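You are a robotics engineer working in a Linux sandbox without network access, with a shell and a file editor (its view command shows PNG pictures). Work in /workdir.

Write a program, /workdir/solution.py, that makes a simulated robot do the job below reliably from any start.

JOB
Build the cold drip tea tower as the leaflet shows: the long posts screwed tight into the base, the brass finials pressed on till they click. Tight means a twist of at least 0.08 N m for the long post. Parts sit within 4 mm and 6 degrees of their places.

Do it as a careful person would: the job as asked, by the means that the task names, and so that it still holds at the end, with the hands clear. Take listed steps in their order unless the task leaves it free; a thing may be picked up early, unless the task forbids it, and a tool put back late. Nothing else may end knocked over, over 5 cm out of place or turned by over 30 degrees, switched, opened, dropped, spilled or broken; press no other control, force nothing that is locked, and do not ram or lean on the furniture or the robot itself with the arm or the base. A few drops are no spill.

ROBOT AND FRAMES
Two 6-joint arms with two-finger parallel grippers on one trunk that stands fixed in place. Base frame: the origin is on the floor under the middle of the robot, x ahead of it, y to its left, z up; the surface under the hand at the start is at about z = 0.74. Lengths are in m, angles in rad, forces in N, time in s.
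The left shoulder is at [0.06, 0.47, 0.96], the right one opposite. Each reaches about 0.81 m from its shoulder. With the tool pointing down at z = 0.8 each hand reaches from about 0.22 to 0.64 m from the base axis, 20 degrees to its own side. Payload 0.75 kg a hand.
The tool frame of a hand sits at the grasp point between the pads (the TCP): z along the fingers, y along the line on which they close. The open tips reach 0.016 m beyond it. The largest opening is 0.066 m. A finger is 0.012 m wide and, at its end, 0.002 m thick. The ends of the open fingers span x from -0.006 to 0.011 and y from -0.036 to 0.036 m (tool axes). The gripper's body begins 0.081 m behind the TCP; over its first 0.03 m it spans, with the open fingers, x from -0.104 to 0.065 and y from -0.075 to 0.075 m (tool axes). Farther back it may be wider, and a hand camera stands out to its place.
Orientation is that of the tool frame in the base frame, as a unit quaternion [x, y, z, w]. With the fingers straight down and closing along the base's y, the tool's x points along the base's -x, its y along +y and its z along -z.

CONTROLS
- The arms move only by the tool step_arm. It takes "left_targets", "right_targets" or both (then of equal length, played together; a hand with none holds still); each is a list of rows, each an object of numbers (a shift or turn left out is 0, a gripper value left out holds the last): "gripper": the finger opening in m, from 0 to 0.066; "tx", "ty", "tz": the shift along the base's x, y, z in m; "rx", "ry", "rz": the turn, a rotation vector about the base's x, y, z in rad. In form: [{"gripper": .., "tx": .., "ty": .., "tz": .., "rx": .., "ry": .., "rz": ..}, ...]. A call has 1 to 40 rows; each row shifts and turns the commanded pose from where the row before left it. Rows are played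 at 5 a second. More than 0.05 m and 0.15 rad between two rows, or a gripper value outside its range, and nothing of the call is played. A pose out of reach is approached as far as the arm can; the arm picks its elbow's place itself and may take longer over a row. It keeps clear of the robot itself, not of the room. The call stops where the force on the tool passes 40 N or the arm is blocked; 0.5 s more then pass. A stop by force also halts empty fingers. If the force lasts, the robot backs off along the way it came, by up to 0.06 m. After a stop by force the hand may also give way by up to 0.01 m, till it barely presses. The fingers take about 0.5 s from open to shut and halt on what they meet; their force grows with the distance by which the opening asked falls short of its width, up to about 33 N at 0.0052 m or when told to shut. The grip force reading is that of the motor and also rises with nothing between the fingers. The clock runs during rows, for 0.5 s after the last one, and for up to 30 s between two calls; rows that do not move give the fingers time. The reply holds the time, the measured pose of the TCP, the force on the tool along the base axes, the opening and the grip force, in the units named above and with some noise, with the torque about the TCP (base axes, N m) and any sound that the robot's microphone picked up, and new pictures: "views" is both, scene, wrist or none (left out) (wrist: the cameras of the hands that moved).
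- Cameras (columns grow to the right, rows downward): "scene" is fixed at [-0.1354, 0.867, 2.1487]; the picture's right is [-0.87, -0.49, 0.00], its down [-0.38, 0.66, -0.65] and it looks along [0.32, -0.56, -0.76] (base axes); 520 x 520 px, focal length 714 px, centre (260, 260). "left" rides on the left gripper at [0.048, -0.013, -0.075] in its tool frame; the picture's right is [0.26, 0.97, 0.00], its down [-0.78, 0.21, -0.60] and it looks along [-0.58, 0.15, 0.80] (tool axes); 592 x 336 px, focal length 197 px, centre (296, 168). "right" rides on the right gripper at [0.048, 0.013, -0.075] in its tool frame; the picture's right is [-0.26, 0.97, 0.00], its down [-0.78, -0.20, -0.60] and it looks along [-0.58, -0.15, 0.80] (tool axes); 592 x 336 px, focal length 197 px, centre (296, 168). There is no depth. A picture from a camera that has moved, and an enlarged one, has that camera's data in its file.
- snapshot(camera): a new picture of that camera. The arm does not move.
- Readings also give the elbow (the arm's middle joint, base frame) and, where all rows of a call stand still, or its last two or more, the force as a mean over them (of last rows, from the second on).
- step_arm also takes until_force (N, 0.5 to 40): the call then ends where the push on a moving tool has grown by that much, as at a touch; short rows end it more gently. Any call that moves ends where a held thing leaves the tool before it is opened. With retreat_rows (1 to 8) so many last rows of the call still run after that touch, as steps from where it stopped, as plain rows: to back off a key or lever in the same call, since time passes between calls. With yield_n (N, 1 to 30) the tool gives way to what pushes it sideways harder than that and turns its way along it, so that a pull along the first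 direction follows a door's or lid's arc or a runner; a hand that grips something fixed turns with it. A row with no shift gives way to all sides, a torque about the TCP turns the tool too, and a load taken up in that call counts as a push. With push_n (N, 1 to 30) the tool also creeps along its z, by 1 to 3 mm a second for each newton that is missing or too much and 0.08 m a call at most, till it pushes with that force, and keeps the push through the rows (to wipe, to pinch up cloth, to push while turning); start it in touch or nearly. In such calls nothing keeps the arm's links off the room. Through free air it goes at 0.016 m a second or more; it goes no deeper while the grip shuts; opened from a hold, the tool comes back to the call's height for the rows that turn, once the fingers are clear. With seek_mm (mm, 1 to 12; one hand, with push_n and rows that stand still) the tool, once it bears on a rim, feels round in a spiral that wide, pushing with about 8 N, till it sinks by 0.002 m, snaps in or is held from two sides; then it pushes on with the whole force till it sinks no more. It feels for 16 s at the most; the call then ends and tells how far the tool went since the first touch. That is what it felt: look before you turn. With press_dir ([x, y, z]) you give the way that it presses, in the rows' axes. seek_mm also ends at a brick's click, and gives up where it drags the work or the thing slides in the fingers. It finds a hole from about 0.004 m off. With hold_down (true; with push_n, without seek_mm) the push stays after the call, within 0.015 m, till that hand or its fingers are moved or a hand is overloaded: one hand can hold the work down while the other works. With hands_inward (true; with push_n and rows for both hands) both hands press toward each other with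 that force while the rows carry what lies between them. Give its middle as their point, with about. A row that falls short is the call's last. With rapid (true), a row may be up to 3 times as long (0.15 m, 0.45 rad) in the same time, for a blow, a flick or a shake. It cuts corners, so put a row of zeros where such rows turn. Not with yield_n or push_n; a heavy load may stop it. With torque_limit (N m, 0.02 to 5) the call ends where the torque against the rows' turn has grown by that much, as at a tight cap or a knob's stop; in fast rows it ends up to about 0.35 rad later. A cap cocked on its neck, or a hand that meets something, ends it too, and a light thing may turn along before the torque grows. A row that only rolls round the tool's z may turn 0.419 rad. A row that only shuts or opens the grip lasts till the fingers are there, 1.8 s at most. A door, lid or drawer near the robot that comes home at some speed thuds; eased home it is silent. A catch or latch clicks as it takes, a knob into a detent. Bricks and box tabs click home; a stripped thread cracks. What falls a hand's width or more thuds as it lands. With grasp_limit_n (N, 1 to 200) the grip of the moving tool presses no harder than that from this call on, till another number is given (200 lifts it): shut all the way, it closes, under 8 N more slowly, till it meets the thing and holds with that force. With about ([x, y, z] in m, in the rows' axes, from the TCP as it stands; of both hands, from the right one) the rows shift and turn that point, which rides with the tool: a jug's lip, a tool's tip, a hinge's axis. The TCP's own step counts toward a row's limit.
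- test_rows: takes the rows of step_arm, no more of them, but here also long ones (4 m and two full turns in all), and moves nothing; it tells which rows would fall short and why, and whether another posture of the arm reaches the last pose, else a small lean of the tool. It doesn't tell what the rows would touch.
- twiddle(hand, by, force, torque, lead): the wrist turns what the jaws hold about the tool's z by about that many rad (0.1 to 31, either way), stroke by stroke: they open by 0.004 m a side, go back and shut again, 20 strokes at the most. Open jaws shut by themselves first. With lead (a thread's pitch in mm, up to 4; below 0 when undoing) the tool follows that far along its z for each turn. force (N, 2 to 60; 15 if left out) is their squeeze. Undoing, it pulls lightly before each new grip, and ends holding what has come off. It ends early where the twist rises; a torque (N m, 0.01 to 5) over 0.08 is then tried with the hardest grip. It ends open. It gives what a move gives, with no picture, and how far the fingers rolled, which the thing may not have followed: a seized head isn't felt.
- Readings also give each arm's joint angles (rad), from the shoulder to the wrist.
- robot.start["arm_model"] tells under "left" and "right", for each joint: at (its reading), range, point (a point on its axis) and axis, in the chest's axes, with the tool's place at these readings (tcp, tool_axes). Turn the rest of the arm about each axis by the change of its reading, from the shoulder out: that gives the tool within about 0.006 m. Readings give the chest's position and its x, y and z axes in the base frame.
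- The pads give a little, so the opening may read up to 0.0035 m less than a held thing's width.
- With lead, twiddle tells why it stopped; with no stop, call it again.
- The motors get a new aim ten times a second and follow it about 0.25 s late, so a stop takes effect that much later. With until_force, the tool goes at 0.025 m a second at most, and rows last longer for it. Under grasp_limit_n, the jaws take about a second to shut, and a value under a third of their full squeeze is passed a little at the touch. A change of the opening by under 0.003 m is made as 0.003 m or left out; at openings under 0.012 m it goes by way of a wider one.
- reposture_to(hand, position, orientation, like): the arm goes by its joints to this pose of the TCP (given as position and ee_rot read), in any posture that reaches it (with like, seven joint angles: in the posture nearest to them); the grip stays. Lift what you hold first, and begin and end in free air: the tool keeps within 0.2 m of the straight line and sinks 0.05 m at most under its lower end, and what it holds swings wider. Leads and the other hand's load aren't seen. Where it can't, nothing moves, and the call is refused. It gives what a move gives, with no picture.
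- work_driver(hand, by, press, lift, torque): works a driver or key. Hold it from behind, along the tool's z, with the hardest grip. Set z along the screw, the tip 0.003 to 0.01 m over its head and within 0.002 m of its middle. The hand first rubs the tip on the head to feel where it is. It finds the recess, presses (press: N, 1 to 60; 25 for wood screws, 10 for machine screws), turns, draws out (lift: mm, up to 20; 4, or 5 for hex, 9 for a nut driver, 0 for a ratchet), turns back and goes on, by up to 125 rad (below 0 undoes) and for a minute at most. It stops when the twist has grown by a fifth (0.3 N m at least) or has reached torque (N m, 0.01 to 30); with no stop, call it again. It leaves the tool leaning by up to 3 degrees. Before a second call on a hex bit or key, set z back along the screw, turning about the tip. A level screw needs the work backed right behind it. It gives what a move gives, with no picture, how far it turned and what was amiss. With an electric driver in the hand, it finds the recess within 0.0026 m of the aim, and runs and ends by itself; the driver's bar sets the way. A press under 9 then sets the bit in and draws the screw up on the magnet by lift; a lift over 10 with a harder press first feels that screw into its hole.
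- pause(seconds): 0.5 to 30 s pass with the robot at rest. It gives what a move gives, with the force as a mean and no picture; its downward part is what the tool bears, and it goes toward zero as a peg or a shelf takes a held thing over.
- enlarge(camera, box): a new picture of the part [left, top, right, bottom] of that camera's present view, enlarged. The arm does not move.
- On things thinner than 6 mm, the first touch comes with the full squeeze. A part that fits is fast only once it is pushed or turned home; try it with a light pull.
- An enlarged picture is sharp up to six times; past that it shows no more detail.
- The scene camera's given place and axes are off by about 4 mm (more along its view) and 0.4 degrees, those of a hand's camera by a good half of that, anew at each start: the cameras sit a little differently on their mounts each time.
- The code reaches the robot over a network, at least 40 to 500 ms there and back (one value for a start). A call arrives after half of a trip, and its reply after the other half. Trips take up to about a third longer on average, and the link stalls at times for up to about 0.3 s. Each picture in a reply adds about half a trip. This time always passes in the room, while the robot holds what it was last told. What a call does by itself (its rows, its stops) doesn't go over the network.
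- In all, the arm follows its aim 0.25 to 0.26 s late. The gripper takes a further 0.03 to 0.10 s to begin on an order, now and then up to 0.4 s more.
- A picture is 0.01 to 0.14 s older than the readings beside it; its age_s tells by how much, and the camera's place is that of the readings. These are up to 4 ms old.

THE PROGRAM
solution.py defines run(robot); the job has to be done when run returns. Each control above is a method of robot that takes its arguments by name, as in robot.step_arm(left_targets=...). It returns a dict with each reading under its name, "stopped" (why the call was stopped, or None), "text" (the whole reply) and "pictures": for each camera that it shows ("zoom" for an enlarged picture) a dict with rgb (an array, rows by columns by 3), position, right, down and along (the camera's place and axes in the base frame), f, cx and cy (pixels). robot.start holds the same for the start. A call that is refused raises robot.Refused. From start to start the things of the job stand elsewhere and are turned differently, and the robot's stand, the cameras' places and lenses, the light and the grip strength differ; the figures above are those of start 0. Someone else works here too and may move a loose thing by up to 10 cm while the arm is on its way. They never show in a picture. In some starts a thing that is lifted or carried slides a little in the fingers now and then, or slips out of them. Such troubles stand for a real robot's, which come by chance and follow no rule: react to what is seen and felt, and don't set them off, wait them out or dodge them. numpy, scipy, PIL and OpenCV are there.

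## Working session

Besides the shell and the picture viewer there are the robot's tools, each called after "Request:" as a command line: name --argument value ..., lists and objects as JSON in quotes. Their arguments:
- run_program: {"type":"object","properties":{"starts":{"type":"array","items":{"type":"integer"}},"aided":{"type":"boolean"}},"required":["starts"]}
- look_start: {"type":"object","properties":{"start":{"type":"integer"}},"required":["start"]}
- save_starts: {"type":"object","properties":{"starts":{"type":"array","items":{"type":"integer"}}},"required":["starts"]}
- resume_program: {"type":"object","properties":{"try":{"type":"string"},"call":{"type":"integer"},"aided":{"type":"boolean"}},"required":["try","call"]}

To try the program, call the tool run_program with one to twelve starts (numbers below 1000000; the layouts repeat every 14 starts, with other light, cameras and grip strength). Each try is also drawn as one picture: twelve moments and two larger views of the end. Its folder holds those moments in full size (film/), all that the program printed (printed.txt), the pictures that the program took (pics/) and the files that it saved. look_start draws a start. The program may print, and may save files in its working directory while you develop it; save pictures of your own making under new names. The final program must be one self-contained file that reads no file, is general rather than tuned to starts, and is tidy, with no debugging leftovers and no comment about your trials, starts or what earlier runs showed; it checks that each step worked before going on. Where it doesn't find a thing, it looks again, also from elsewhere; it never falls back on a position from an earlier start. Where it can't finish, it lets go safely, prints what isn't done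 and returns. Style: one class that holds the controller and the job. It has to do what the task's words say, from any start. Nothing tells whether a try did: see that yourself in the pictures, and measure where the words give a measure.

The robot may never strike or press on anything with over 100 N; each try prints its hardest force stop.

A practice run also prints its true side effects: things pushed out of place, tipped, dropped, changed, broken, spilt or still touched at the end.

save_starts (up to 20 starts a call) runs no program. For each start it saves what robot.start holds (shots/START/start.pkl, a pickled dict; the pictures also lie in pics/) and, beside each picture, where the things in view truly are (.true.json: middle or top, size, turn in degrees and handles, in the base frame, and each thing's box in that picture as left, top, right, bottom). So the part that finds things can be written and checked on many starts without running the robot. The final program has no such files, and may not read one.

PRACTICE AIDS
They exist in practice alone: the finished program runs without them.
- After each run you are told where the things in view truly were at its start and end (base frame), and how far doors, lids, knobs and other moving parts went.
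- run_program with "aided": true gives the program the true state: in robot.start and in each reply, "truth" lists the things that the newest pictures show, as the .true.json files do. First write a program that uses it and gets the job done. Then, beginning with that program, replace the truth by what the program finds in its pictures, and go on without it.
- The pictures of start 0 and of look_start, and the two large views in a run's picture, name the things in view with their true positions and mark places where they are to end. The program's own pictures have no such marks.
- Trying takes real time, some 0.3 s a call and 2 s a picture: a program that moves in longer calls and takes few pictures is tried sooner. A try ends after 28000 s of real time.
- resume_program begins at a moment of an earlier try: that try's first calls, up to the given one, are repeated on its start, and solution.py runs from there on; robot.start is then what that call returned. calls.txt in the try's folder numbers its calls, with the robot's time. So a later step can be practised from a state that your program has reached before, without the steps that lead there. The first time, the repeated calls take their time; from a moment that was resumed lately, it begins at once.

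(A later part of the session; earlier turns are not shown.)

```bash
cd /workdir/dev; cat p4_plan.py p5_grasp.py
```

```text
    # ------------------------------------------------------------ keeping clear

    def room_gaps(self, centres, radii, spare=()):
        """Distance from each ball to the table, leaflet, next workplace, platform and all things but those spared."""
        x, y, z = np.moveaxis(centres - self.board, -1, 0)
        off_board = (np.abs(x) > BOARD[0] + radii) | (np.abs(y) > BOARD[1] + radii)
        gaps = np.min([z + BOARD[2] * off_board + .002, self.leaflet + .25 * np.clip(z, 0, .5) - x,
                       np.max([.57 - np.abs(y), z - .17, .28 - centres[..., 0]], 0)], 0) - radii
        gaps = np.minimum(gaps, np.maximum(centres[..., 0] - PLATFORM[0], centres[..., 2] - PLATFORM[1]) - radii)
        for part in self.parts + self.fixtures:
            if part.frame is not None and not self.carried(part) and not any(part is other for other in spare):
                gaps = np.minimum(gaps, gap_to(part, centres, radii))
        return gaps

    def bulk(self, arm, q):
        """Balls that fill the arm and what it carries."""
        centres, radii = arm_balls(arm, q, arm.width)
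        if arm.held:
            balls = arm.held.drawing.balls
            centres = np.concatenate([centres, apply(true_frame(arm, q) @ arm.hold, balls[:, :3])], -2)
            radii = np.r_[radii, balls[:, 3]]
        return centres, radii

    def arm_gaps(self, arm, centres, radii, joints=None):
        """Distance from each set of balls to the other arm, as it stands or at those joints."""
        other = self.other(arm)
        there, sizes = (balls[EDGE_BALLS:] for balls in self.bulk(other, other.joints if joints is None else joints))
        gaps = [(cdist(one[EDGE_BALLS:], there) - sizes - radii[EDGE_BALLS:, None]).min() for one in centres]
        return np.array(gaps) - .015

    def clearance(self, arm, q):
        centres, radii = self.bulk(arm, q)
        return np.minimum(self.room_gaps(centres, radii).min(-1), self.arm_gaps(arm, centres, radii))

    def passable(self, arm, starts, goals, ends):
        """Which straight joint moves keep clear? Near the ends (joints, clearance) less room is asked."""
        starts, goals = np.broadcast_arrays(starts, goals)
        counts = (np.abs((goals - starts) * REACHES).sum(-1) / .025).astype(int) + 2
        q = np.concatenate([np.linspace(a, b, n) for a, b, n in zip(starts, goals, counts)])
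        frames = true_frame(arm, q)
        wanted = np.min([gap - .002 + .25 * np.maximum(norm((q - end) * REACHES) - .02, 0) for end, gap in ends] + [np.full(len(q), .022)], 0)
        fine = in_batches(lambda some: self.clearance(arm, some), q) > wanted
        if arm.held and arm.held.kind in GLASSWARE:
            fine &= (frames @ arm.hold)[:, 2, 2] > np.cos(lean(arm.held.frame) + .25)
        return np.logical_and.reduceat(fine, np.cumsum(counts) - counts)

    def detours(self, arm, goal, scatter):
        """Free joint angles scattered round the way to the goal, many of them behind and above its ends."""
        count, chance = 150, self.chance
        along, spread = np.clip(chance.uniform(-.4, 1.4, count), 0, 1), scatter * chance.uniform(.2, 1.3, (count, 1))
        vias = between(true_frame(arm, arm.joints), true_frame(arm, goal), along)
        vias = backed(vias, spread * chance.uniform(0, 2, (count, 1)))
        shifts = spread * (chance.normal(0, 1, (count, 3)) * [1, 1, 0] + chance.uniform(0, 4, (count, 1)) * UP)
        vias = inverse(arm, pose(place(vias) + shifts, about(2, chance.normal(0, 8 * spread[:, 0])) @ vias[:, :3, :3]))
        if not arm.held:
            vias[::3] = arm.joints + along[::3, None] * (goal - arm.joints)
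            vias[::3, 1:] += np.minimum(spread[::3] / .08, 1) * (PARKED - vias[::3])[:, 1:]
        vias = vias[margin(arm, vias) > 0]
        return vias[self.clearance(arm, vias) > .023][:40]

    def route(self, arm, goal):
        """Waypoints of a free way to these joints, or None. Ways are grown from both ends till two of them join."""
        ends = [(q, self.clearance(arm, q[None])[0]) for q in (arm.joints, goal)]
        if self.passable(arm, arm.joints[None], goal[None], ends)[0]:
            return [goal]
        trees = [[q[None]] for q, _ in ends]
        for scatter in (.04, .08, .025, .12, .05, .16, .08, .03, .12):
            vias, known = self.detours(arm, goal, scatter), [len(ways) for ways in trees]
            for ways in trees if len(vias) else []:
                tips = np.array([way[-1] for way in ways])
                nearest = cdist(vias * REACHES, tips * REACHES).argmin(1)
                free = self.passable(arm, tips[nearest], vias, ends)
                ways += [np.vstack([ways[k], via]) for k, via in zip(nearest[free], vias[free])]
            tips = [np.array([way[-1] for way in ways]) for ways in trees]
            lengths = [np.array([norm(np.diff(way, axis=0) * REACHES).sum() for way in ways]) for ways in trees]
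            costs = lengths[0][:, None] + lengths[1] + 1.5 * cdist(tips[0] * REACHES, tips[1] * REACHES)
            costs[:known[0], :known[1]] = np.inf
            for batch in np.array_split(np.argsort(costs, None)[:60], min(costs.size, 5)):
                out, back = np.unravel_index(batch, costs.shape)
                for k in np.nonzero(self.passable(arm, tips[0][out], tips[1][back], ends))[0]:
                    return self.straighten(arm, np.vstack([trees[0][out[k]], trees[1][back[k]][::-1]]), ends)
        return None

    def straighten(self, arm, way, ends):
        """Those waypoints after the first that can't be left out."""
        if len(way) < 3:
            return list(way[1:])
        skip = np.nonzero(np.r_[True, self.passable(arm, way[0], way[2:], ends)])[0][-1] + 1
        return [way[skip]] + self.straighten(arm, way[skip:], ends)

    def travel(self, arm, goal, may_displace=True):
        """Moves the arm through free air to these joints; the other arm makes way if it has to."""
        other = self.other(arm)
        may_displace = may_displace and not other.held
        crowded = may_displace and self.arm_gaps(arm, *self.bulk(arm, goal[None]))[0] < .02
        way = None if crowded else self.route(arm, goal)
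        if way is None and may_displace:
            self.park(other)
            way = self.route(arm, goal)
        if way is None:
            arm.mishaps.append(goal)
            raise Setback(f"the {arm.name} arm finds no free way")
        self.move(arm, way)

    def move(self, arm, way):
        self.swing(arm, way, .09 if arm.held else .14)
        self.resync(arm, way[-1])

    def park(self, arm, posture=PARKED):
        goal = posture * [arm.side, 1, 1, 1, 1, 1]
        if np.abs(arm.joints - goal).max() > .1:
            self.travel(arm, goal, may_displace=False)

    def viewpoints(self, arm, points, distance, elevation, azimuth, reserved, room):
        """Joints from which the hand's camera sees the points, near that distance, elevation and (either) azimuth.

        They keep clear of the other arm at its present and its reserved joints.
        """
        count, target, other = 2500, np.mean(points, 0), self.other(arm)
        home = np.arctan2(*(arm.shoulder - target)[1::-1])
        turned, raised = home + self.chance.uniform(-1.7, 1.7, count), self.chance.uniform(.05, 1.55, count)
        far = distance * np.exp(self.chance.uniform(-.15, .7, count))
        axes = tool_axes(turned + np.pi, np.pi / 2 - raised, self.chance.normal(0, 1, count))
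        axes = axes @ turn(self.chance.normal([.08 * arm.side, .3, 0], .1, (count, 3)))
        eyes = target + far[:, None] * (np.cos(raised)[:, None] * heading(turned) + np.sin(raised)[:, None] * UP)
        q = np.vstack([arm.joints, inverse(arm, pose(eyes - axes @ place(arm.lens), axes))])
        cameras = true_frame(arm, q) @ arm.lens
        eyes, sight = place(cameras), apply(np.linalg.inv(cameras), target[None])[:, 0]
        away = unit(eyes - target)
        cost = 2 * np.abs(np.log(norm(sight) / distance)) + 1.5 * np.abs(np.arcsin(away[:, 2]) - elevation)
        cost += .6 * norm((q - arm.joints) * REACHES) - .6 * (np.arange(len(q)) == 0)
        if azimuth is not None:
            cost += 1.5 * np.abs(np.sin(np.arctan2(away[:, 1], away[:, 0]) - azimuth))
        aimed = (np.abs(sight[:, 0]) < .6 * sight[:, 2]) & (np.abs(sight[:, 1] + .3 * sight[:, 2]) < .3 * sight[:, 2])
        keep = np.nonzero((margin(arm, q) > 0) & aimed)[0]
        keep = keep[np.argsort(cost[keep])[:500]]
        keep = keep[self.clearance(arm, q[keep]) > room]
        for joints in reserved:
            keep = keep[self.arm_gaps(arm, *self.bulk(arm, q[keep]), joints) > .02]
        centres, radii = arm_balls(other, reserved[0] if len(reserved) else other.joints, other.width)
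        for point in points:
            hidden = blocked(eyes[keep], point, centres, radii + .003)
            for part in self.parts:
                if part.frame is not None and not self.carried(part) and gap_to(part, point[None], 0.0)[0] > .001:
                    hidden |= behind(eyes[keep], np.tile(point, (len(keep), 1)), part)
            cost[keep] += 6 * hidden / len(points)
        return q[keep[np.argsort(cost[keep])[:4]]]

    def look_from(self, arm, points, distance, elevation, azimuth=None, reserved=(), room=.025):
        """Brings the hand's camera to a viewpoint. Tells whether it got to one."""
        for q in self.viewpoints(arm, np.atleast_2d(points), distance, elevation, azimuth, reserved, room):
            if (q == arm.joints).all():
                return True
            way = self.route(arm, q)
            if way is not None:
                self.move(arm, way)
                return True
        return False


    # ------------------------------------------------------------ choosing a grasp

    def site_costs(self, arm, part, frame, rise, back=APPROACH, beside=None):
        """How awkward it is to hold the part at that frame in each way, to come and go, and to raise it.

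        beside gives the joints of the other arm, if that has to stay near.
        """
        how, stand_in = HANDLING[part.kind], Record(drawing=part.drawing, frame=frame)
        tools = frame @ how.tools.reshape(-1, 4, 4)
        stations = [(backed(tools, k * back), how.opening) for k in ((0, .4, 1) if back else (0,))]
        stations += [(shifted(tools, up * UP), how.width) for up in np.arange(rise, 0, -.045)]
        q = inverse(arm, np.array([frames for frames, _ in stations]))
        room = margin(arm, q).min(0)
        costs = np.where(room > 0, .08 / (np.maximum(room, 0) + .04), np.inf)
        costs += sum(2 * np.exp(-(norm(q[0] - joints) / .6) ** 2) for joints in arm.mishaps)

        def gaps_at(joints, opening):
            centres, radii = arm_balls(arm, joints, opening)
            gaps = self.room_gaps(centres, radii, [part])
            if opening == how.opening:
                gaps = np.minimum(gaps, gap_to(stand_in, centres, radii))
            gap = np.minimum(2 * gaps[:, :FINGER_BALLS].min(1), gaps[:, FINGER_BALLS:].min(1))
            return gap if beside is None else np.minimum(gap, self.arm_gaps(arm, centres, radii, beside) - .005)

        for k, (_, opening) in enumerate(stations):
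            alive = np.isfinite(costs)
            gap = in_batches(lambda some: gaps_at(some, opening), q[k, alive])
            costs[alive] += np.where(gap > .003, np.maximum(.015 / np.maximum(gap, .003) - 1, 0) / (1 + k), np.inf)
        return costs.reshape(how.tools.shape[:2])

    def site(self, part, frame, rise):
        """Costs and wrist angles by arm, way, turn of the part that makes no difference to it, and remaining azimuth."""
        how, period = HANDLING[part.kind], len(AZIMUTHS) // 3 if part.kind == "shelf" else 1
        costs = np.array([self.site_costs(arm, part, frame, rise) + how.dislike / 2 for arm in self.arms])
        costs = costs.reshape(2, -1, len(AZIMUTHS) // period, period)
        wrists = np.array([inverse(arm, frame @ how.tools)[..., [3, 5]] for arm in self.arms], np.float32)
        return Record(frame=frame, costs=costs, wrists=wrists.reshape(*costs.shape, 2), period=period)

    def leg(self, part, start, end):
        """The easiest grasp that takes the part from one site to another without wringing the wrist."""
        rough = start.costs.min(2) + end.costs.min(2)
        hand, way, phase = np.unravel_index(np.argsort(rough, None)[:20], rough.shape)
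        wring = np.abs(start.wrists[hand, way, :, phase][:, :, None] - end.wrists[hand, way, :, phase][:, None]).max(-1)
        costs = start.costs[hand, way, :, phase][:, :, None] + end.costs[hand, way, :, phase][:, None]
        costs += .05 * wring + (2 if part.kind in GLASSWARE else .3) * np.maximum(wring - 1.6, 0)
        best, first, last = np.unravel_index(costs.argmin(), costs.shape)
        return Record(arm=self.arms[hand[best]], part=part, cost=costs.min(), origin=start.frame, goal=end.frame, final=True,
                      tool=HANDLING[part.kind].tools[way[best], first * start.period + phase[best]],
                      choice=(hand[best], way[best], first, phase[best]),
                      spin=pose(np.zeros(3), about(2, AZIMUTHS[(last - first) * start.period])))

    def respin(self, grasp, step):
        """Chooses anew how the held part is to be turned in its seat."""
        site, (hand, way, first, phase) = self.site(grasp.part, self.seat_of(step), HANDLING[step.kind].rise), grasp.choice
        costs = site.costs[hand, way, :, phase] + .5 * np.abs(site.wrists[hand, way, :, phase] - grasp.arm.joints[[3, 5]]).max(-1)
        if np.isfinite(costs.min()):
            grasp.spin = pose(np.zeros(3), about(2, AZIMUTHS[(costs.argmin() - first) * site.period]))

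    def free_spots(self, part, count):
        """Places on the board with room round them, within easy reach of the arms."""
        spots = self.board + lattice(.02, BOARD[0] - .045, BOARD[1] - .045, 0)
        room = np.min([norm((spots - middle(other))[:, :2]) - footprint(other) - .03 * other.seated
                       for other in self.around(part)], 0) - part.drawing.radius
        reaches = np.array([norm((spots - arm.shoulder)[:, :2]) for arm in self.arms])
        merit = np.minimum(room, .06) - .3 * np.maximum(reaches.min(0) - .5, 0) - .3 * np.maximum(reaches.max(0) - .62, 0)
        chosen = []
        for k in np.argsort(-merit):
            if room[k] > .02 and len(chosen) < count and all(norm(spots[k] - spot) > .05 for spot in chosen):
                chosen.append(spots[k])
        return chosen

    def stopovers(self, part):
        """Sites where the part can be set down to be gripped anew."""
        spots = self.free_spots(part, 10)
        frames = [pose(spot) for spot in spots if part.kind not in ("long post", "shelf", "globe")]
        if part.kind == "globe":
            frames = [shifted(cup.frame, .001 * UP) for cup in self.fixtures if cup.kind == "cup"]
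        elif lean(part.frame) > 1:
            frames += [frame for spot in spots[:3] for frame in resting(part.drawing, spot, np.pi / 2, AZIMUTHS[::3])]
        return [self.site(part, frame, LIFT) for frame in frames]

    def relays(self, part, start, end, stops):
        """The first legs of ways that lead over one or two of the stops; each costs as much as its whole way."""
        onward = np.array([self.leg(part, stop, end).cost for stop in stops])
        grasps = [self.leg(part, start, stop) for stop in stops]
        for grasp, stop, direct in zip(grasps, stops, onward):
            further = min(self.leg(part, stop, other).cost + rest for other, rest in zip(stops, onward))
            grasp.cost, grasp.final = grasp.cost + STOPOVER + min(direct, STOPOVER + further), False
        return grasps

    def choose_grasp(self, part, step):
        """The first leg of the easiest way of the part to the step's seat."""
        start, end = self.site(part, part.frame, LIFT), self.site(part, self.seat_of(step), HANDLING[part.kind].rise)
        grasps = [self.leg(part, start, end)]
        if grasps[0].cost > 2 * STOPOVER and np.isfinite(start.costs).any():
            grasps += self.relays(part, start, end, self.stopovers(part))
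        return min(grasps, key=lambda grasp: grasp.cost)

    def choose_rescue(self, part):
        """The grasp that moves the part away if the growing tower would shut it in, or None."""
        step = [step for step in self.steps if step.kind == part.kind][-1]
        start, fixtures = self.site(part, part.frame, LIFT), self.fixtures
        ghost = Record(**{**vars(self.base), "drawing": drawing([], [], [(82, 0, step.height / MM)])})
        self.fixtures = fixtures + [ghost]
        shut_in = self.site(part, part.frame, LIFT).costs.min() > start.costs.min() + STOPOVER
        stops = self.stopovers(part) if shut_in else []
        self.fixtures = fixtures
        if stops:
            end = self.site(part, self.seat_of(step), HANDLING[part.kind].rise)
            grasp = min(self.relays(part, start, end, stops), key=lambda grasp: grasp.cost)
            return grasp if np.isfinite(grasp.cost) else None
        return None

    def choose_bearing(self, arm, post):
        """The tool frame in which the shut fingers best bear on the base, well away from the post, and its cost."""
        spots = apply(self.base.frame, np.vstack([r * heading(AZIMUTHS[::2]) + .018 * UP for r in (.012, .028, .06, .072)]))
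        axes = tool_axes(AZIMUTHS[:, None], TILTS[TILTS < 1][::2]).reshape(-1, 3, 3)
        tools = pose(spots[:, None] - axes @ FINGERTIP, axes).reshape(-1, 4, 4)
        busy = place(post.frame) + .05 * unit(self.other(arm).shoulder - place(post.frame))

        def joints(some):
            return inverse(arm, np.array([some, backed(some, APPROACH)]))

        def costs_of(some):
            centres, radii = arm_balls(arm, joints(some), 0)
            gaps = self.room_gaps(centres, radii, [self.base])
            gaps[..., FINGER_BALLS:] = np.minimum(gaps, gap_to(self.base, centres, radii))[..., FINGER_BALLS:]
            apart = (norm((centres[0] - busy)[..., :2]) - radii).min(-1)
            return .02 / np.clip(gaps.min((0, 2)), .001, .02) + .2 / np.maximum(apart, .01)

        room = margin(arm, joints(tools)).min(0)
        tools, room = tools[room > 0], room[room > 0]
        costs = .04 / (room + .04) + in_batches(costs_of, tools) + tools[:, 2, 2]
        costs += 20 * norm((apply(tools, FINGERTIP[None])[:, 0] - place(self.base.frame))[:, :2])
        return tools[costs.argmin()], costs.min()

    def choose_turning(self, part):
        """The hand and the way to hold the standing post that make for long, easy strokes, while the other holds the base."""
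        how, frame, choices = HANDLING[part.kind], pose(place(part.frame)), []
        for arm in self.arms:
            bearing, effort = self.choose_bearing(self.other(arm), part)
            beside = inverse(self.other(arm), bearing)
            costs = worst = self.site_costs(arm, part, frame, 0, 0, beside) + how.dislike
            entries = self.site_costs(arm, part, frame, 0, APPROACH, beside)
            for steps in range(1, 19):
                worst = np.maximum(worst, np.roll(costs, -steps, 1))
                easiest = np.min([np.roll(entries, -k, 1) for k in range(steps + 1)], 0)
                total = worst + .3 * easiest + 40 / steps + .5 * effort
                way, low = np.unravel_index(total.argmin(), total.shape)
                entry = np.roll(entries[way], -low)[:steps + 1].argmin()
                choices.append(Record(cost=total.min(), arm=arm, part=part, tool=how.tools[way, low], bearing=bearing,
                                      entry=AZIMUTHS[entry], sweep=AZIMUTHS[steps]))
        return min(choices, key=lambda choice: choice.cost)
```

```bash
cd /workdir/dev; cat p6_carry.py
```

```text
    # ------------------------------------------------------------ taking

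    def locate(self, views, part, reach):
        """Finds a resting part anew within reach of where it was. Tells whether it is there."""
        before, step, others = part.frame, reach / 8, self.around(part)
        frames = shifted(before, lattice(step, reach, reach, 0))
        part.frame = frames[support_at(views, part, frames, step, others).argmax()]
        tilt = .03 if lean(before) > .05 else .003
        fit(views, [part], [slide([part], pose(landmark(part)), .003, .05, .0015, tilt)], others, slack=1.5 * step)
        self.trace(self.right, part, twist_between(before, part.frame))
        if trust(part) < .35:
            part.frame = before
            return False
        return True

    def close_up(self, camera, part):
        size = part.drawing
        return self.shoot(camera, middle(part), max(size.height / 2, size.radius) + .02)

    def seize(self, grasp):
        """Comes at the part along the fingers, looking at it twice, and grips it."""
        arm, part, how = grasp.arm, grasp.part, HANDLING[grasp.part.kind]
        self.travel(arm, inverse(arm, backed(part.frame @ grasp.tool, APPROACH)))
        self.grip(arm, how.opening)
        for reach, back in ((.012, .028), (.004, .013)):
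            if not self.locate([self.close_up(self.camera_of(arm), part)], part, reach) and back > .02:
                part.lost = not part.seated
                raise Setback(f"the {part.kind} is not where it was")
            goal = backed(part.frame @ grasp.tool, back)
            if back > .02:
                self.glide(arm, goal)
            self.settle(arm, place(goal), .002)
        self.settle(arm, place(part.frame @ grasp.tool), .001, tries=3)
        self.trace(arm, part, twist_between(arm.frame, part.frame @ grasp.tool))
        self.grip(arm, 0, grasp_limit_n=how.squeeze)
        if abs(arm.width - how.width) > .007:
            part.lost = not part.seated
            raise Setback(f"the {part.kind} is not between the fingers")
        arm.held, arm.hold, arm.grasp = part, np.linalg.inv(arm.frame) @ part.frame, grasp

    def take(self, grasp):
        arm, part = grasp.arm, grasp.part
        self.seize(grasp)
        self.fixtures += [new_part(kind, shifted(frame, self.surface(place(part.frame)))) for kind, frame in part.bearers]
        part.bearers = []
        self.nudge(arm, place(arm.frame), LIFT * UP, step=.007)

    def let_go(self, arm):
        """Opens the fingers and draws them back along themselves."""
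        part, arm.held = arm.held, None
        self.grip(arm, HANDLING[part.kind].opening)
        self.nudge(arm, place(arm.frame), -APPROACH * arm.frame[:3, 2], step=.008)

    # ------------------------------------------------------------ putting

    def tower(self):
        return [part for part in self.parts if part.seated]

    def seat_of(self, step, above=0.0):
        """The frame where the step's part belongs, as the tower now stands."""
        base = self.base.frame
        frame = pose(place(base) * [1, 1, 0] + (self.board[2] + step.height + above) * UP, about(2, yaw(base)))
        frame = shifted(frame, frame[:3, :3] @ step.offset)
        below = [earlier.part for earlier in self.steps if earlier.height < step.height and earlier.part]
        pins = np.array([top(part) for part in below if part.kind.endswith("post")][-3:])
        rings = [earlier.part for earlier in self.steps if earlier.kind in ("shelf", "globe") and earlier.part and earlier is not step]
        if step.kind in ("short post", "finial") and len(pins) == 3:
            frame[:2, 3] = pins[norm(pins - place(frame)).argmin(), :2]
        elif step.kind == "shelf" and len(pins) == 3:
            centre = pins[:, :2].mean(0)
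            spokes = (pins[:, :2] - centre) @ [1, 1j] * np.exp(-1j * yaw(base))
            frame = pose(np.r_[centre, frame[2, 3]], about(2, yaw(base) + np.angle((spokes ** 3).sum()) / 3))
        elif step.kind in ("glass", "globe", "lid") and rings:
            frame[:2, 3] = top(rings[-1])[:2]
        return frame

    def observe(self, cameras, centre, half, motions, part, pivot=None):
        """Measures the part and the tower against each other in new pictures of these cameras.

        With a pivot, the frame of a grip, it also searches if the part has slid or swung there.
        """
        views = [self.shoot(camera, centre, half + .02 * (k == 0)) for k, camera in enumerate(cameras)]
        near = [other for other in self.tower() if other is not part and gap_to(other, centre[None], 0.0)[0] < half + .06]
        motions = motions + [wobble(camera, .0015, .005) for camera in cameras[1:]]
        motions += [wobble(other, .00015, .0015) for other in near if other.kind not in ("base", "long post")]
        things, expected = [*cameras, part, *self.tower()], [camera.frame for camera in cameras]

        def attempt(parts, slack):
            fit(views, parts, motions + [slide(self.tower(), self.base.frame, .001, .01, 0, 0)], self.parts, slack)
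            return sum(each.seen * (each.match - .6) for each in parts)

        start = remember(things)
        if attempt(near, .004) < -10:
            recall(start)
            self.retrace(views, near)
            attempt(near, .004)
        aligned, results = remember(things), []
        for guess in [part.frame] + (self.slips(views, part, pivot) if pivot is not None else []):
            recall(aligned)
            part.frame = guess
            attempt([part] + near, .003)
            if part.kind == "shelf" and self.find_holes(views, part, .35):
                attempt([part] + near, .003)
            results.append((trust(part) - .03 * len(results), remember(things)))
        recall(max(results, key=lambda result: result[0])[1])
        if trust(part) > .5:
            for camera, frame in zip(cameras, expected):
                self.realign(camera.arm, apply(camera.frame @ np.linalg.inv(frame), centre[None])[0] - centre)
        return views

    def realign(self, arm, shift):
        """Takes most of a camera's measured shift into its arm's error model, where older such shifts fade."""
        change = .8 * (arm.bias + shift) - arm.bias
        arm.bias, arm.errors[6:9] = arm.bias + change, arm.errors[6:9] + change
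        arm.frame = true_frame(arm, arm.joints)

    def retrace(self, views, parts):
        """Searches where the tower, to which these parts belong, has slid to."""
        for step, half in ((.004, .024), (.0015, .0045)):
            trials = lattice(step, half, half, .75 * half)
            moves = pose(place(self.base.frame) + trials * [1, 1, 0], about(2, trials[:, 2] / .066)) @ pose(-place(self.base.frame))
            support = sum(support_at(views, part, moves @ part.frame, step, self.parts) * (part.seen + 1) ** .5 for part in parts)
            for part in self.tower():
                part.frame = moves[(support - 5 * norm(trials)).argmax()] @ part.frame

    def slips(self, views, part, pivot):
        """The frame to which the part seems to have slid or swung in that grip, if there is one."""
        along, across = part.frame[:3, 2], pivot[:3, 1]
        trials = lattice(.002, .018, .008, .012)
        shifts = np.outer(trials[:, 0], along) + np.outer(trials[:, 1], np.cross(along, across))
        frames = pose(place(pivot) + shifts, turn(np.outer(trials[:, 2] / .05, across))) @ shifted(part.frame, -place(pivot))
        best = (support_at(views, part, frames, .002, self.around(part)) - 2 * norm(trials)).argmax()
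        return [frames[best]] if trials[best].any() else []

    def find_holes(self, views, part, half):
        """Turns a disc about its axis, by up to that much, to where its holes show. Tells whether that is elsewhere."""
        angles = np.linspace(-half, half, 43)
        frames = part.frame @ pose(np.zeros(3), about(2, angles))
        best = (support_at(views, part, frames, .002, self.around(part)) - .01 * np.abs(angles)).argmax()
        if abs(angles[best]) > .03:
            part.frame = frames[best]
        return abs(angles[best]) > .03

    def observe_held(self, arm, centre, half, watcher):
        """Measures where the held part is, against the tower and in the hand."""
        part, tool, cameras = arm.held, arm.frame, [self.camera_of(hand) for hand in (arm, watcher) if hand]
        own, lens = cameras[0], np.linalg.inv(tool) @ cameras[0].frame
        motions = [motion([own, part], tool, *[.0012] * 3, *[.003] * 3), wobble(own, .0001, .0005), motion([part], tool, *IN_HAND)]
        self.observe(cameras, centre, half, motions, part, tool)
        arm.hold = lens @ np.linalg.inv(own.frame) @ part.frame

    def miss(self, part, seat):
        """The twist that takes the part to the seat; only a shelf's turn about its axis matters."""
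        twist = np.r_[place(seat) - place(part.frame), np.cross(part.frame[:3, 2], seat[:3, 2])]
        if part.kind == "shelf":
            twist[5] = wrap(3 * (yaw(seat) - yaw(part.frame))) / 3
        return twist

    def steer(self, arm, twist):
        """Moves the held part by this twist. The big joints jerk when they reverse, so on a short way down
        the wrist alone corrects sideways, as long as that leaves the part nearly square."""
        part = arm.frame @ arm.hold
        slopes = jacobian(arm, arm.joints + misreading(arm, arm.joints), place(part) - arm.errors[6:9])
        modes = np.c_[np.linalg.solve(slopes, np.eye(6)[2]), np.eye(6)[:, 3:]]
        weights = np.array([1, 1, 1, .015, .015, .06 if arm.held.kind == "shelf" else .01])
        move = modes @ np.linalg.lstsq(weights[:, None] * (slopes @ modes), weights * twist, rcond=None)[0]
        rest = twist - slopes @ move
        if -.015 < twist[2] < 0 and norm(rest[:2]) < .0005 and askew(arm.held, rest) < SQUARE:
            self.follow(arm, np.linspace(arm.joints, arm.joints + move, 3)[1:])
        else:
            self.glide(arm, nudged(part, twist) @ np.linalg.inv(arm.hold), step=.007)

    def push(self, arm, force, frame=None):
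        """Bears straight down with that force, by leading each soft joint as far as it will give."""
        q = arm.joints if frame is None else inverse(arm, frame)
        give = -force * jacobian(arm, q, place(arm.held.frame if arm.held else arm.frame))[2] / STIFFNESS
        self.send(arm, np.linspace(arm.command, q - arm.sag + give + arm.play * np.tanh(give / arm.play), 4)[1:])

    def bring(self, grasp, step):
        """Carries the part over its seat and posts the other hand to watch. Returns the watcher, if there is one."""
        arm, how, other = grasp.arm, HANDLING[step.kind], self.other(grasp.arm)
        seat = self.seat_of(step)
        tool = seat @ grasp.spin @ np.linalg.inv(arm.hold)
        if norm((place(tool) - place(arm.frame))[:2]) < .02:
            self.glide(arm, shifted(tool, how.rise * UP))
        else:
            self.travel(arm, inverse(arm, shifted(tool, how.rise * UP)))
        poses = [shifted(tool, step.entry * UP), tool, backed(tool, APPROACH)]
        mouth = place(seat) + (step.entry + .004) * UP
        if step.kind == "shelf":
            points = mouth + HOLES @ seat[:3, :3].T - .01 * UP
        else:
            points = mouth + np.outer([0, .5, .9], UP) * min(arm.held.drawing.height, .13 if step.kind in GLASSWARE else .05)
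        across = np.arctan2(tool[1, 1], tool[0, 1])
        return other if self.look_from(other, points, .22, .4, across, inverse(arm, np.array(poses))) else None

    def focus(self, step, above):
        """The centre and half size of what to look at when the part is that high above its seat."""
        size = DRAWINGS[step.kind]
        half = max(size.radius + .01, min(size.height * .7, .06 if size.opaque else .09), .03)
        return place(self.seat_of(step, above + min(size.height / 2, half - .02))), half

    def aim(self, arm, step, watcher):
        """Lowers the held part look by look till it hovers squarely just over its seat. Returns its miss of the mouth."""
        part, unseen = arm.held, 0
        for looks in range(14):
            above = place(part.frame)[2] - place(self.seat_of(step))[2]
            centre, half = self.focus(step, above)
            self.observe_held(arm, centre, half + .015 * (looks == 0), watcher)
            miss = self.miss(part, self.seat_of(step, step.entry))
            self.trace(arm, part, miss)
            if trust(part) < .35:
                unseen += 1
                if unseen == 3:
                    break
                continue
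            gap, leeway = -miss[2], 1 + looks / 10
            if gap < .007 and norm(miss[:2]) < .001 * leeway and askew(part, miss) < SQUARE * leeway:
                return miss
            miss[2] += .018 if gap > .025 else max(gap - .006, .0045) if gap > .007 else .002 if gap > .004 else .013
            self.steer(arm, miss)
        raise Setback(f"the {part.kind} can't be aimed at its place")

    def sink(self, arm, step, miss):
        """Lowers the aimed part into its seat. Returns how far it stays above it."""
        floor = place(arm.frame @ arm.hold)[2] + miss[2] - step.entry

        def left():
            self.trace(arm, arm.held, np.array([place(arm.held.frame)[2] - floor]))
            return place(arm.held.frame)[2] - floor

        self.steer(arm, miss - min(step.entry + .002, .006) * np.eye(6)[2])
        if left() > step.entry - .0025:
            self.push(arm, 3)
        if left() < step.entry - .002:
            if left() > .001:
                self.nudge(arm, place(arm.held.frame), -(left() + .002) * UP, step=.003, learn=False)
            for force in (3, 7):
                if left() > .0015 and step.kind != "finial":
                    self.push(arm, force)
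        return left()

    def put(self, arm, step):
        """Sets the held part into its seat. Returns the hand that watched, if one did."""
        if arm.mishaps:
            self.respin(arm.grasp, step)
        watcher = self.bring(arm.grasp, step)
        for _ in range(4):
            left = self.sink(arm, step, self.aim(arm, step, watcher))
            if left < (step.entry - .002 if step.kind == "finial" else .002):
                return watcher
            self.nudge(arm, place(arm.frame), (step.entry + .014 - left) * UP)
        raise Setback(f"the {step.kind} does not go in")

    def confirm(self, step, hands):
        """Measures where the released part has come to rest. Returns its miss, or None if it is not there."""
        part, cameras = step.part, [self.camera_of(hand) for hand in hands if hand]
        motions = [wobble(cameras[0], .0012, .003), motion([part], pose(middle(part)), .001, .001, .002, .02, .02, .02)]
        self.observe(cameras, *self.focus(step, 0), motions, part, hands[0].frame)
        miss = self.miss(part, self.seat_of(step))
        self.trace(hands[0], part, miss)
        return miss if trust(part) > .3 else None

    def set_down(self, arm, goal):
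        """Sets the held part down at that frame."""
        part = arm.held
        self.travel(arm, inverse(arm, shifted(goal, LIFT * UP) @ np.linalg.inv(arm.hold)))
        self.observe_held(arm, middle(part), part.drawing.height / 2 + .02, None)
        self.steer(arm, self.miss(part, shifted(goal, .012 * UP)))
        self.nudge(arm, place(part.frame), (place(goal)[2] - place(part.frame)[2] - .002) * UP, step=.003, learn=False)
        self.let_go(arm)
        part.frame = pose(np.r_[place(part.frame)[:2], place(goal)[2]], goal[:3, :3])

    # ------------------------------------------------------------ pressing and screwing

    def press(self, arm):
        """Pushes the held finial straight down, harder and harder, till it clicks. Tells whether it did."""
        start, drift, clicks = arm.frame, np.zeros(3), self.clicks
        for force in (6, 11, 16, 20, 24):
            drift += .7 * (place(arm.frame) - place(start)) * [1, 1, 0]
            self.push(arm, force, shifted(start, (place(arm.frame) - place(start)) * UP - drift))
            self.trace(arm, arm.held, np.r_[force / 1e3, twist_between(start, arm.frame)])
            if self.clicks > clicks:
                break
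        self.push(arm, 0, shifted(start, (place(arm.frame) - place(start)) * UP))
        return self.clicks > clicks

    def hold_base(self, arm, tool):
        """Bears on the base with shut fingers, so that it can't slide."""
        self.travel(arm, inverse(arm, backed(tool, APPROACH)))
        self.glide(arm, shifted(tool, .01 * UP), opening=0, grasp_limit_n=12)
        self.nudge(arm, place(arm.frame), place(tool) - place(arm.frame) - .002 * UP, learn=False)
        self.push(arm, 14)

    def release_base(self, arm):
        self.push(arm, 0)
        self.glide(arm, shifted(backed(arm.frame, APPROACH), .005 * UP))
        self.grip(arm, HANDLING["long post"].opening)

    def thread_left(self, arm, step):
        """Measures where the post stands and how far it has still to go in."""
        part, cameras = step.part, [self.camera_of(hand) for hand in (arm, self.other(arm))]
        motions = [motion(cameras[:1], pose(place(cameras[0].frame)), .0002, .0002, .002, .001, .001, .001),
                   motion([part], part.frame, .0001, .0001, .001, .003, .003, 0)]
        self.observe(cameras, place(part.frame) + .02 * UP, .05, motions, part)
        if trust(part) < .35:
            raise Setback("the post is not to be seen")
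        return place(part.frame)[2] - place(self.base.frame)[2] - step.height + THREAD.length

    def swept(self, way, start, end):
        """The tool frames of a turn about the post between two angles."""
        angles = np.linspace(start, end, int(abs(end - start) / .135) + 2)
        return pose(place(way.part.frame), about(2, angles)) @ way.tool

    def stroke(self, way):
        """Turns the post clockwise with a grip so light that it slips before the thread can suffer."""
        arm, path = way.arm, self.swept(way, way.sweep, 0)
        self.settle(arm, place(path[0]), .0015, tries=1)
        self.grip(arm, 0, grasp_limit_n=12)
        if abs(arm.width - HANDLING["long post"].width) > .007:
            raise Setback("the post is not between the fingers")
        self.follow(arm, inverse(arm, path), learn=False)

    def screw(self, step):
        """Turns the standing post in, stroke by stroke, till it is down and sinks no more though it is turned on."""
        part, opening = step.part, HANDLING[step.kind].opening
        way = self.choose_turning(part)
        arm, at, lefts = way.arm, way.entry, []
        self.hold_base(self.other(arm), way.bearing)
        self.travel(arm, inverse(arm, backed(self.swept(way, at, at)[0], APPROACH)), may_displace=False)
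        self.thread_left(arm, step)
        self.glide(arm, self.swept(way, at, at)[0], opening=opening)
        span = int(np.ceil(4 / way.sweep))
        while not step.done and len(lefts) * way.sweep < 2 * THREAD.angle:
            path = inverse(arm, self.swept(way, at, way.sweep))
            self.follow(arm, path, opening=opening, wait=2)
            self.resync(arm, path[-1])
            lefts.append(self.thread_left(arm, step))
            self.trace(arm, part, np.r_[step.turned / 1e3, lefts[-1], twist_between(self.home, self.base.frame)[[0, 1, 5]]])
            self.stroke(way)
            at, step.turned = 0, step.turned + way.sweep
            stalled = len(lefts) > span and lefts[-1 - span] - lefts[-1] < .0005
            step.done = stalled and lefts[-1] < .002 and step.turned > THREAD.angle + 4
        self.follow(arm, inverse(arm, self.swept(way, at, way.entry)), opening=opening, wait=2)
        self.nudge(arm, place(arm.frame), -APPROACH * arm.frame[:3, 2], step=.008)
        self.release_base(self.other(arm))
        if not step.done:
            raise Setback("the post does not screw in")
        part.frame = shifted(self.seat_of(step), -THREAD.length * UP)
```

```bash
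cd /workdir/dev; cat p7_job.py p8_survey.py
```

```text
    # ------------------------------------------------------------ the job

    def loose(self):
        return [part for part in self.parts if not part.seated and not part.lost]

    def plan(self, step):
        """The next grasp: one that saves a part from being shut in, or else one that serves the step."""
        for part in self.loose():
            if part.kind not in (step.kind, "long post", "shelf") and norm(place(part.frame) - part.safe_at) > .01:
                grasp = self.choose_rescue(part)
                if grasp:
                    return grasp
                part.safe_at = place(part.frame)
        alike = [other for other in self.steps if other.height == step.height and other.part is None]
        grasps = [[self.choose_grasp(part, other) for part in self.loose() if part.kind == step.kind] for other in alike]
        if not grasps[0]:
            raise Setback(f"no {step.kind} is to be found")
        costs = np.minimum([[grasp.cost for grasp in row] for row in grasps], [[1000]] + [[100]] * (len(alike) - 1))
        rows, columns = linear_sum_assignment(costs)
        grasp = grasps[0][columns[0] if rows[0] == 0 else costs[0].argmin()]
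        if not np.isfinite(grasp.cost):
            grasp.part.lost = True
            raise Setback(f"no way is found to bring the {step.kind} to its place")
        return grasp

    def fit_part(self, arm, step):
        """Puts the held part in its place, lets go of it and checks that it stays there."""
        part = arm.held
        watcher = self.put(arm, step)
        step.done = self.press(arm) if step.kind == "finial" else step.kind != "long post"
        self.let_go(arm)
        part.frame = self.seat_of(step)
        step.part, part.seated = part, True
        miss = self.confirm(step, (arm, watcher))
        if miss is None or norm(miss[:2]) > .003 or abs(miss[2]) > (step.entry if step.kind == "finial" else .003) or norm(miss[3:5]) > .08:
            step.part, step.done, part.seated, part.lost = None, False, False, miss is None
            raise Setback(f"the {step.kind} does not sit in its place")

    def press_again(self, step):
        site = self.site(step.part, step.part.frame, 0)
        grasp = self.leg(step.part, site, site)
        self.seize(grasp)
        step.done = self.press(grasp.arm)
        self.let_go(grasp.arm)
        miss = self.confirm(step, [grasp.arm])
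        step.done |= miss is not None and miss[2] > -.001

    def advance(self, step):
        """Does the next thing that the step needs."""
        arm = next((arm for arm in self.arms if arm.held), None)
        if step.part is not None:
            (self.screw if step.kind == "long post" else self.press_again)(step)
        elif arm is None:
            self.check_scene()
            self.take(self.plan(step))
        elif arm.grasp.final:
            self.fit_part(arm, step)
        else:
            self.set_down(arm, arm.grasp.goal @ arm.grasp.spin)

    def recover(self):
        """Brings both hands into free air after a setback, and notes what has slipped out of them."""
        for arm in self.arms:
            part = arm.held
            arm.mishaps.append(arm.joints)
            if part and arm.width < HANDLING[part.kind].width - .008:
                arm.held, part.lost = None, not part.seated
            with suppress(Setback):
                self.resync(arm, arm.joints)
                if arm.held and arm.held.seated:
                    self.let_go(arm)
                elif arm.held:
                    self.nudge(arm, place(arm.frame), .03 * UP, step=.007)
                elif self.clearance(arm, arm.joints[None])[0] < .02:
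                    self.grip(arm, min(arm.width + .016, OPEN))
                    self.nudge(arm, place(arm.frame), -APPROACH * arm.frame[:3, 2], step=.008)

    def carry_out(self, step):
        """Works at the step till it is done, or till setbacks or detours have become too many."""
        setbacks = 0
        for arm in self.arms:
            arm.mishaps = []
        for _ in range(40):
            try:
                self.advance(step)
            except Setback as trouble:
                print(f"Setback: {trouble}.")
                setbacks += 1
                self.recover()
            if step.done or setbacks > 6:
                break
        return step.done

    def withdraw(self):
        """Sets down what a hand still holds and takes both hands away from the work."""
        for arm in self.arms:
            with suppress(Setback):
                if arm.held:
                    self.put_aside(arm)
                self.park(arm)

    def put_aside(self, arm):
        """Sets the held part down where it was taken from."""
        self.set_down(arm, arm.grasp.origin)

    def build(self):
        try:
            self.prepare()
        except Setback as trouble:
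            print(f"The tower is not begun: {trouble}.")
            return
        for step in self.steps:
            if not self.carry_out(step):
                break
        self.withdraw()
        missing = [step.kind for step in self.steps if not step.done]
        print(f"Not done: {', '.join(missing)}." if missing else "The tower is built.")

    # ------------------------------------------------------------ finding things

    def overview(self):
        """The scene camera's picture at twice its size."""
        width, height = self.optics["scene"].size // 2
        tiles = [[self.call("enlarge", camera="scene", box=[int(x), int(y), int(x + width), int(y + height)])["pictures"]["zoom"]
                  for x in (0, width)] for y in (0, height)]
        view = make_view({**tiles[0][0], "rgb": np.vstack([np.hstack([tile["rgb"] for tile in row]) for row in tiles])}, self.scene)
        self.mask_robot(view)
        return view

    def around(self, part):
        return [other for other in self.parts + self.fixtures if other is not part and other.frame is not None]

    def surface(self, points):
        """The points brought down onto the board or, beside it, onto the table."""
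        beside = (np.abs(points - self.board)[..., :2] > BOARD[:2]).any(-1)
        return points * [1, 1, 0] + (self.board[2] - BOARD[2] * beside)[..., None] * UP

    def refine(self, views, part, tilt):
        """Fits a roughly placed part, which may tilt that far, to the views. Tells how well they bear it out."""
        views, others = best_views(views, part, 5), self.around(part)
        cameras = [view.camera for view in views if view.camera is not self.scene]
        pivot, rise = pose(landmark(part)), .0001 if len(views) == 1 else .006 if tilt else .001
        memory, play = remember(cameras), [wobble(camera, camera.doubt, 2 * camera.doubt) for camera in cameras]
        if part.kind in ("base", "shelf"):
            fit(views, [part], [slide([part], pivot, .003, 0, rise)], others, slack=.004)
            self.find_holes(views, part, 1.05)
        for slack in (.006, .003) if tilt else (.004,):
            fit(views, [part], [slide([part], pivot, .005, .03 + tilt, rise, tilt)] + play, others, slack)
        recall(memory)
        return trust(part)

    def settle_on(self, views, part, frames):
        """Refines the part from each of these frames and keeps the best, rather upright than tilted. Returns its merit."""
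        trials = [(frame, 0) for frame in frames if not lean(frame)] + [(frame, .1) for frame in frames if len(views) > 1]
        results = []
        for part.frame, tilt in trials:
            merit = self.refine(views, part, tilt) - .8 * tilt
            clashes = any(overlap(part, other) for other in self.parts if not other.lost and other is not part)
            results.append((merit - clashes, part.frame))
        merit, part.frame = max(results, key=lambda result: result[0])
        return merit

    def tumble(self, views, part):
        """The frames, of all directions near the part's place, that the views bear out best."""
        views, others, size = best_views(views, part, 4), self.around(part), part.drawing
        centre, trials = landmark(part), []
        for tilt in np.linspace(0, np.pi, 11):
            for azimuth in np.linspace(0, 2 * np.pi, int(18 * np.sin(tilt)) + 1, endpoint=False):
                part.frame = resting(size, self.surface(centre), tilt, azimuth)
                part.frame = shifted(part.frame, (centre - landmark(part)) * [1, 1, 0])
                frames = shifted(part.frame, lattice(.003, .012, .012, .003))
                support = support_at(views, part, frames, .003, others)
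                trials.append((support.max() + (not tilt), frames[support.argmax()]))
        return [frame for _, frame in sorted(trials, key=lambda trial: -trial[0])[:7]]

    def candidates(self, kind, views, half, tilt, count):
        """The likeliest places of such a part, resting with that tilt, that near the board's middle."""
        probe, step = new_part(kind), .004
        size, others = probe.drawing, [other for other in self.around(probe) if not other.lost]
        spots = self.surface(self.board + lattice(step, *half, 0))
        for other in self.parts:
            if not other.lost:
                spots = spots[gap_to(other, spots + size.radius * UP, .5 * min(size.radius, size.height)) > 0]
        trials = [resting(size, spots + (0 if tilt else RAISED.get(kind, 0)) * UP, tilt, azimuth)
                  for azimuth in (np.arange(0, 2 * np.pi, 4 * step / size.height) if tilt else [0])]
        support, found = np.array([scan(views, probe, frames, step, others) for frames in trials]), []
        for _ in range(count):
            trial, spot = np.unravel_index(support.argmax(), support.shape)
            support[:, norm(spots - spots[spot]) < 1.5 * size.radius] = 0
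            found.append(new_part(kind, trials[trial][spot]))
        return found

    def lost(self, kind=None):
        return [part for part in self.parts if part.lost and kind in (None, part.kind)]

    def accept(self, views, probe, frames, leniency=0.0):
        """Takes the probe's place for a lost part of its kind, if the views bear it out."""
        if self.lost(probe.kind) and self.settle_on(views, probe, frames) > FOUND[probe.kind in GLASSWARE] - leniency:
            part = min(self.lost(probe.kind), key=lambda part: 1 if part.frame is None else norm(middle(part) - middle(probe)))
            part.frame, part.lost = probe.frame, False

    def find(self, kind, views, half=FIELD):
        """Searches the views for the lost parts of that kind, as they usually stand."""
        if self.lost(kind):
            probes = self.candidates(kind, views, half, 0, len(self.lost(kind)) + 3)
            for probe in sorted(probes, key=lambda probe: -self.settle_on(views, Record(**vars(probe)), [probe.frame])):
                self.accept(views, probe, [probe.frame])

    def find_fallen(self, kind, views, tried):
        """Searches the views for lost parts that lie in any way, and takes a close look at what may be one."""
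        probes = [probe for tilt in (0, np.pi / 2) for probe in self.candidates(kind, views, FIELD, tilt, 4)]
        merits = [self.settle_on(views, probe, [probe.frame] + self.tumble(views, probe)) for probe in probes]
        limit = len(tried) + 3
        for k in np.argsort(merits)[::-1]:
            probe = probes[k]
            if self.lost(kind) and merits[k] > .25 and len(tried) < limit and all(norm(middle(probe) - spot) > .02 for spot in tried):
                tried.append(middle(probe))
                close = self.inspect(probe)
                self.accept(close, probe, [probe.frame] + self.tumble(close, probe), leniency=.05)

    def inspect(self, part):
        """Close views of the part from several sides."""
        arm = min((arm for arm in self.arms if not arm.held), key=lambda arm: norm(arm.shoulder - middle(part)))
        views = [self.close_up(self.scene, part)]
        for elevation, azimuth in ((1.2, None), (.6, 0), (.6, np.pi / 2)):
            if self.look_from(arm, middle(part), .2, elevation, azimuth, [self.other(arm).joints], room=.04):
                views.append(self.close_up(self.camera_of(arm), part))
        return views

    def search(self, views):
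        """Looks over the table from more and more places, till no part is lost."""
        spots = [self.board + [x, y, 0] for x in (-.1, .12) for y in (-.38, -.19, 0, .19, .38)]
        tried = {kind: [] for kind in KIT}
        while True:
            for kind in KIT:
                if len(views) > 1:
                    self.find(kind, views)
                if len(spots) in (0, 4, 8) and self.lost(kind):
                    self.find_fallen(kind, views, tried[kind])
            if not self.lost() or not spots:
                break
            spot = spots.pop(int(np.argmin([self.promise(spot, views) for spot in spots])))
            for arm in sorted(self.arms, key=lambda arm: norm(arm.shoulder - spot))[:1 + (abs(spot[1]) < .2)]:
                if not arm.held and self.look_from(arm, spot, .28, 1.15, None, [self.other(arm).joints], room=.05):
                    views.append(self.shoot(self.camera_of(arm)))
        self.leaflet = max([self.leaflet] + [middle(part)[0] + part.drawing.radius + .01 - self.board[0]
                                             for part in self.parts if not part.lost])

    def check_scene(self):
        """Looks whether the loose parts are still in their places, and searches for those that are not."""
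        view = self.shoot(self.scene, self.board, BOARD[1] + .03)
        for part in self.parts:
            if not part.seated and not part.lost:
                edges = outline(view, part, hiders(view, part, self.around(part)))
                if len(edges.points) > 30:
                    part.lost = support_at([view], part, shifted(part.frame, lattice(.002, .002, .002, 0)), .002, self.around(part)).max() < .15
        if self.lost():
            for arm in self.arms:
                self.park(arm, ASIDE)
                self.grip(arm, OPEN)
            self.search([self.overview()])

    def promise(self, spot, views):
        """Low for a spot near where a lost part was last, or one that no view shows from near."""
        places = [middle(part) for part in self.lost() if part.frame is not None]
        if places:
            return norm(np.array(places) - spot).min()
        return sum(in_sight(view, spot) / norm(place(view.camera.frame) - spot) ** 2 for view in views)

    # ------------------------------------------------------------ calibrating

    def calibrate(self, views, parts, motions, slack, afresh=False):
        """Sharpens the arms' error models by fitting the parts' outlines to these views, or makes them afresh."""
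        cameras = [view.camera for view in views if view.camera is not self.scene]
        arms = [arm for arm in self.arms if any(camera.arm is arm for camera in cameras)]
        doubts = [ARM_DOUBT if afresh else arm.doubt for arm in arms]
        errors = [[(camera, camera_slopes(arm, camera.joints) @ doubt) for camera in cameras if camera.arm is arm]
                  for arm, doubt in zip(arms, doubts)]
        for camera in cameras:
            camera.frame, camera.doubt = camera_frame(camera.arm, camera.joints), .0003
        gone = np.ravel([afresh * arm.errors / np.diag(ARM_DOUBT) for arm in arms])
        motions = errors + motions + [wobble(camera, .0005, .0015) for camera in cameras]
        amounts, covariance = fit(views, parts, motions, self.parts, slack, gone)
        for k, (arm, doubt) in enumerate(zip(arms, doubts)):
            own = slice(k * len(ARM_DOUBT), (k + 1) * len(ARM_DOUBT))
            arm.errors, arm.doubt = arm.errors + doubt @ amounts[own], doubt @ np.linalg.cholesky(covariance[own, own])
        self.take_in(self.now)

    def adjust(self, views, slack):
        """Fits the arms, the scene camera and all found parts to each other."""
        parts = [part for part in self.parts if not part.lost]
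        motions = [wobble(self.scene, .006, .008), slide(parts, self.base.frame, .01, .01, 0, 0)]
        motions += [slide([part], part.frame, .005, .03, .0002 if part is self.base else .002) for part in parts]
        self.calibrate(views, parts, motions, slack, afresh=True)
        self.board = place(self.base.frame) * [1, 1, 0] + self.board * UP

    def sight(self, view):
        """Takes one picture of a hand's camera into its arm's error model, if it shows the found parts."""
        camera, arm, parts = view.camera, view.camera.arm, [part for part in self.parts if not part.lost]
        before = arm.errors, arm.doubt
        guess = camera.frame = camera_frame(arm, camera.joints)
        slopes = camera_slopes(arm, camera.joints) @ arm.doubt
        half = np.clip(2.5 * norm(slopes[3:]).max(), .03, .14)
        swivel([view], parts, half, half / 7)
        spread = slopes @ slopes.T + np.diag(np.repeat([.004, .01], 3)) ** 2
        arm.errors = arm.errors + arm.doubt @ slopes.T @ np.linalg.solve(spread, twist_between(guess, camera.frame))
        self.calibrate([view], parts, [wobble(camera, .001, .003)], .012)
        seen = sum(part.seen for part in parts)
        if seen > 60 and sum(part.seen * part.match for part in parts) > .5 * seen:
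            return True
        arm.errors, arm.doubt = before
        return False

    def tour(self, arm):
        """Takes pictures of the board from high postures that bring out the arm's errors."""
        toward, views = np.arctan2(*(self.board - arm.shoulder)[1::-1]), []
        for reach, height, off, tilt, swing, roll in TOUR:
            azimuth = toward + arm.side * off
            spot = arm.shoulder * [1, 1, 0] + reach * heading(azimuth) + height * UP
            self.move(arm, [inverse(arm, pose(spot, tool_axes(azimuth + swing, tilt, roll)))])
            views.append(self.shoot(self.camera_of(arm)))
        self.move(arm, [PARKED * [arm.side, 1, 1, 1, 1, 1]])
        return views

    def prepare(self):
        """Finds the base, calibrates the arms and the cameras, and finds all parts."""
        for arm in self.arms:
            self.resync(arm, arm.joints)
        for posture in (ASIDE, PARKED, ASIDE):
            for arm in self.arms:
                self.move(arm, np.array([PARKED, posture]) * [arm.side, 1, 1, 1, 1, 1])
            overview = self.overview()
            self.find("base", [overview], half=(.2, .4))
            if not self.base.lost:
                break
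        else:
            raise Setback("the base is not to be seen")
        self.board = place(self.base.frame) * [1, 1, 0] + self.board * UP
        self.find("shelf", [overview])
        self.register([overview] + [view for arm in self.arms for view in self.tour(arm)])

    def register(self, pictures):
        views = pictures[:1]
        for _ in range(2):
            views += [view for view in pictures if not any(view is known for known in views) and self.sight(view)]
            self.adjust(views, .008)
        if min(sum(view.camera.name == name for view in views) for name in HANDS) < 4:
            raise Setback("the hands' cameras do not make out the base")
        for part in self.parts[:3]:
            if not part.lost:
                self.refine(views, part, 0)
        for kind in ("shelf", "short post", "long post"):
            self.find(kind, views)
        self.adjust(views, .004)
        for view in pictures[1:]:
            if not any(view is known for known in views):
                view.camera.frame = camera_frame(view.camera.arm, view.camera.joints)
        self.home = self.base.frame
        posts = [place(part.frame) for part in self.parts if part.kind == "long post" and not part.lost]
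        self.fixtures = [new_part("rack", pose(self.surface(a + t * (b - a))))
                         for a in posts for b in posts if norm(a - b) < .08 for t in (-.25, .25)]
        self.search(pictures)
        cups = [cup for cup in self.candidates("cup", pictures, BOARD[:2], 0, 3) if self.refine(pictures, cup, 0) > .45]
        self.fixtures += cups or [new_part("cup", pose(self.surface(place(part.frame))))
                                  for part in self.parts if part.kind == "globe" and not part.lost]
```

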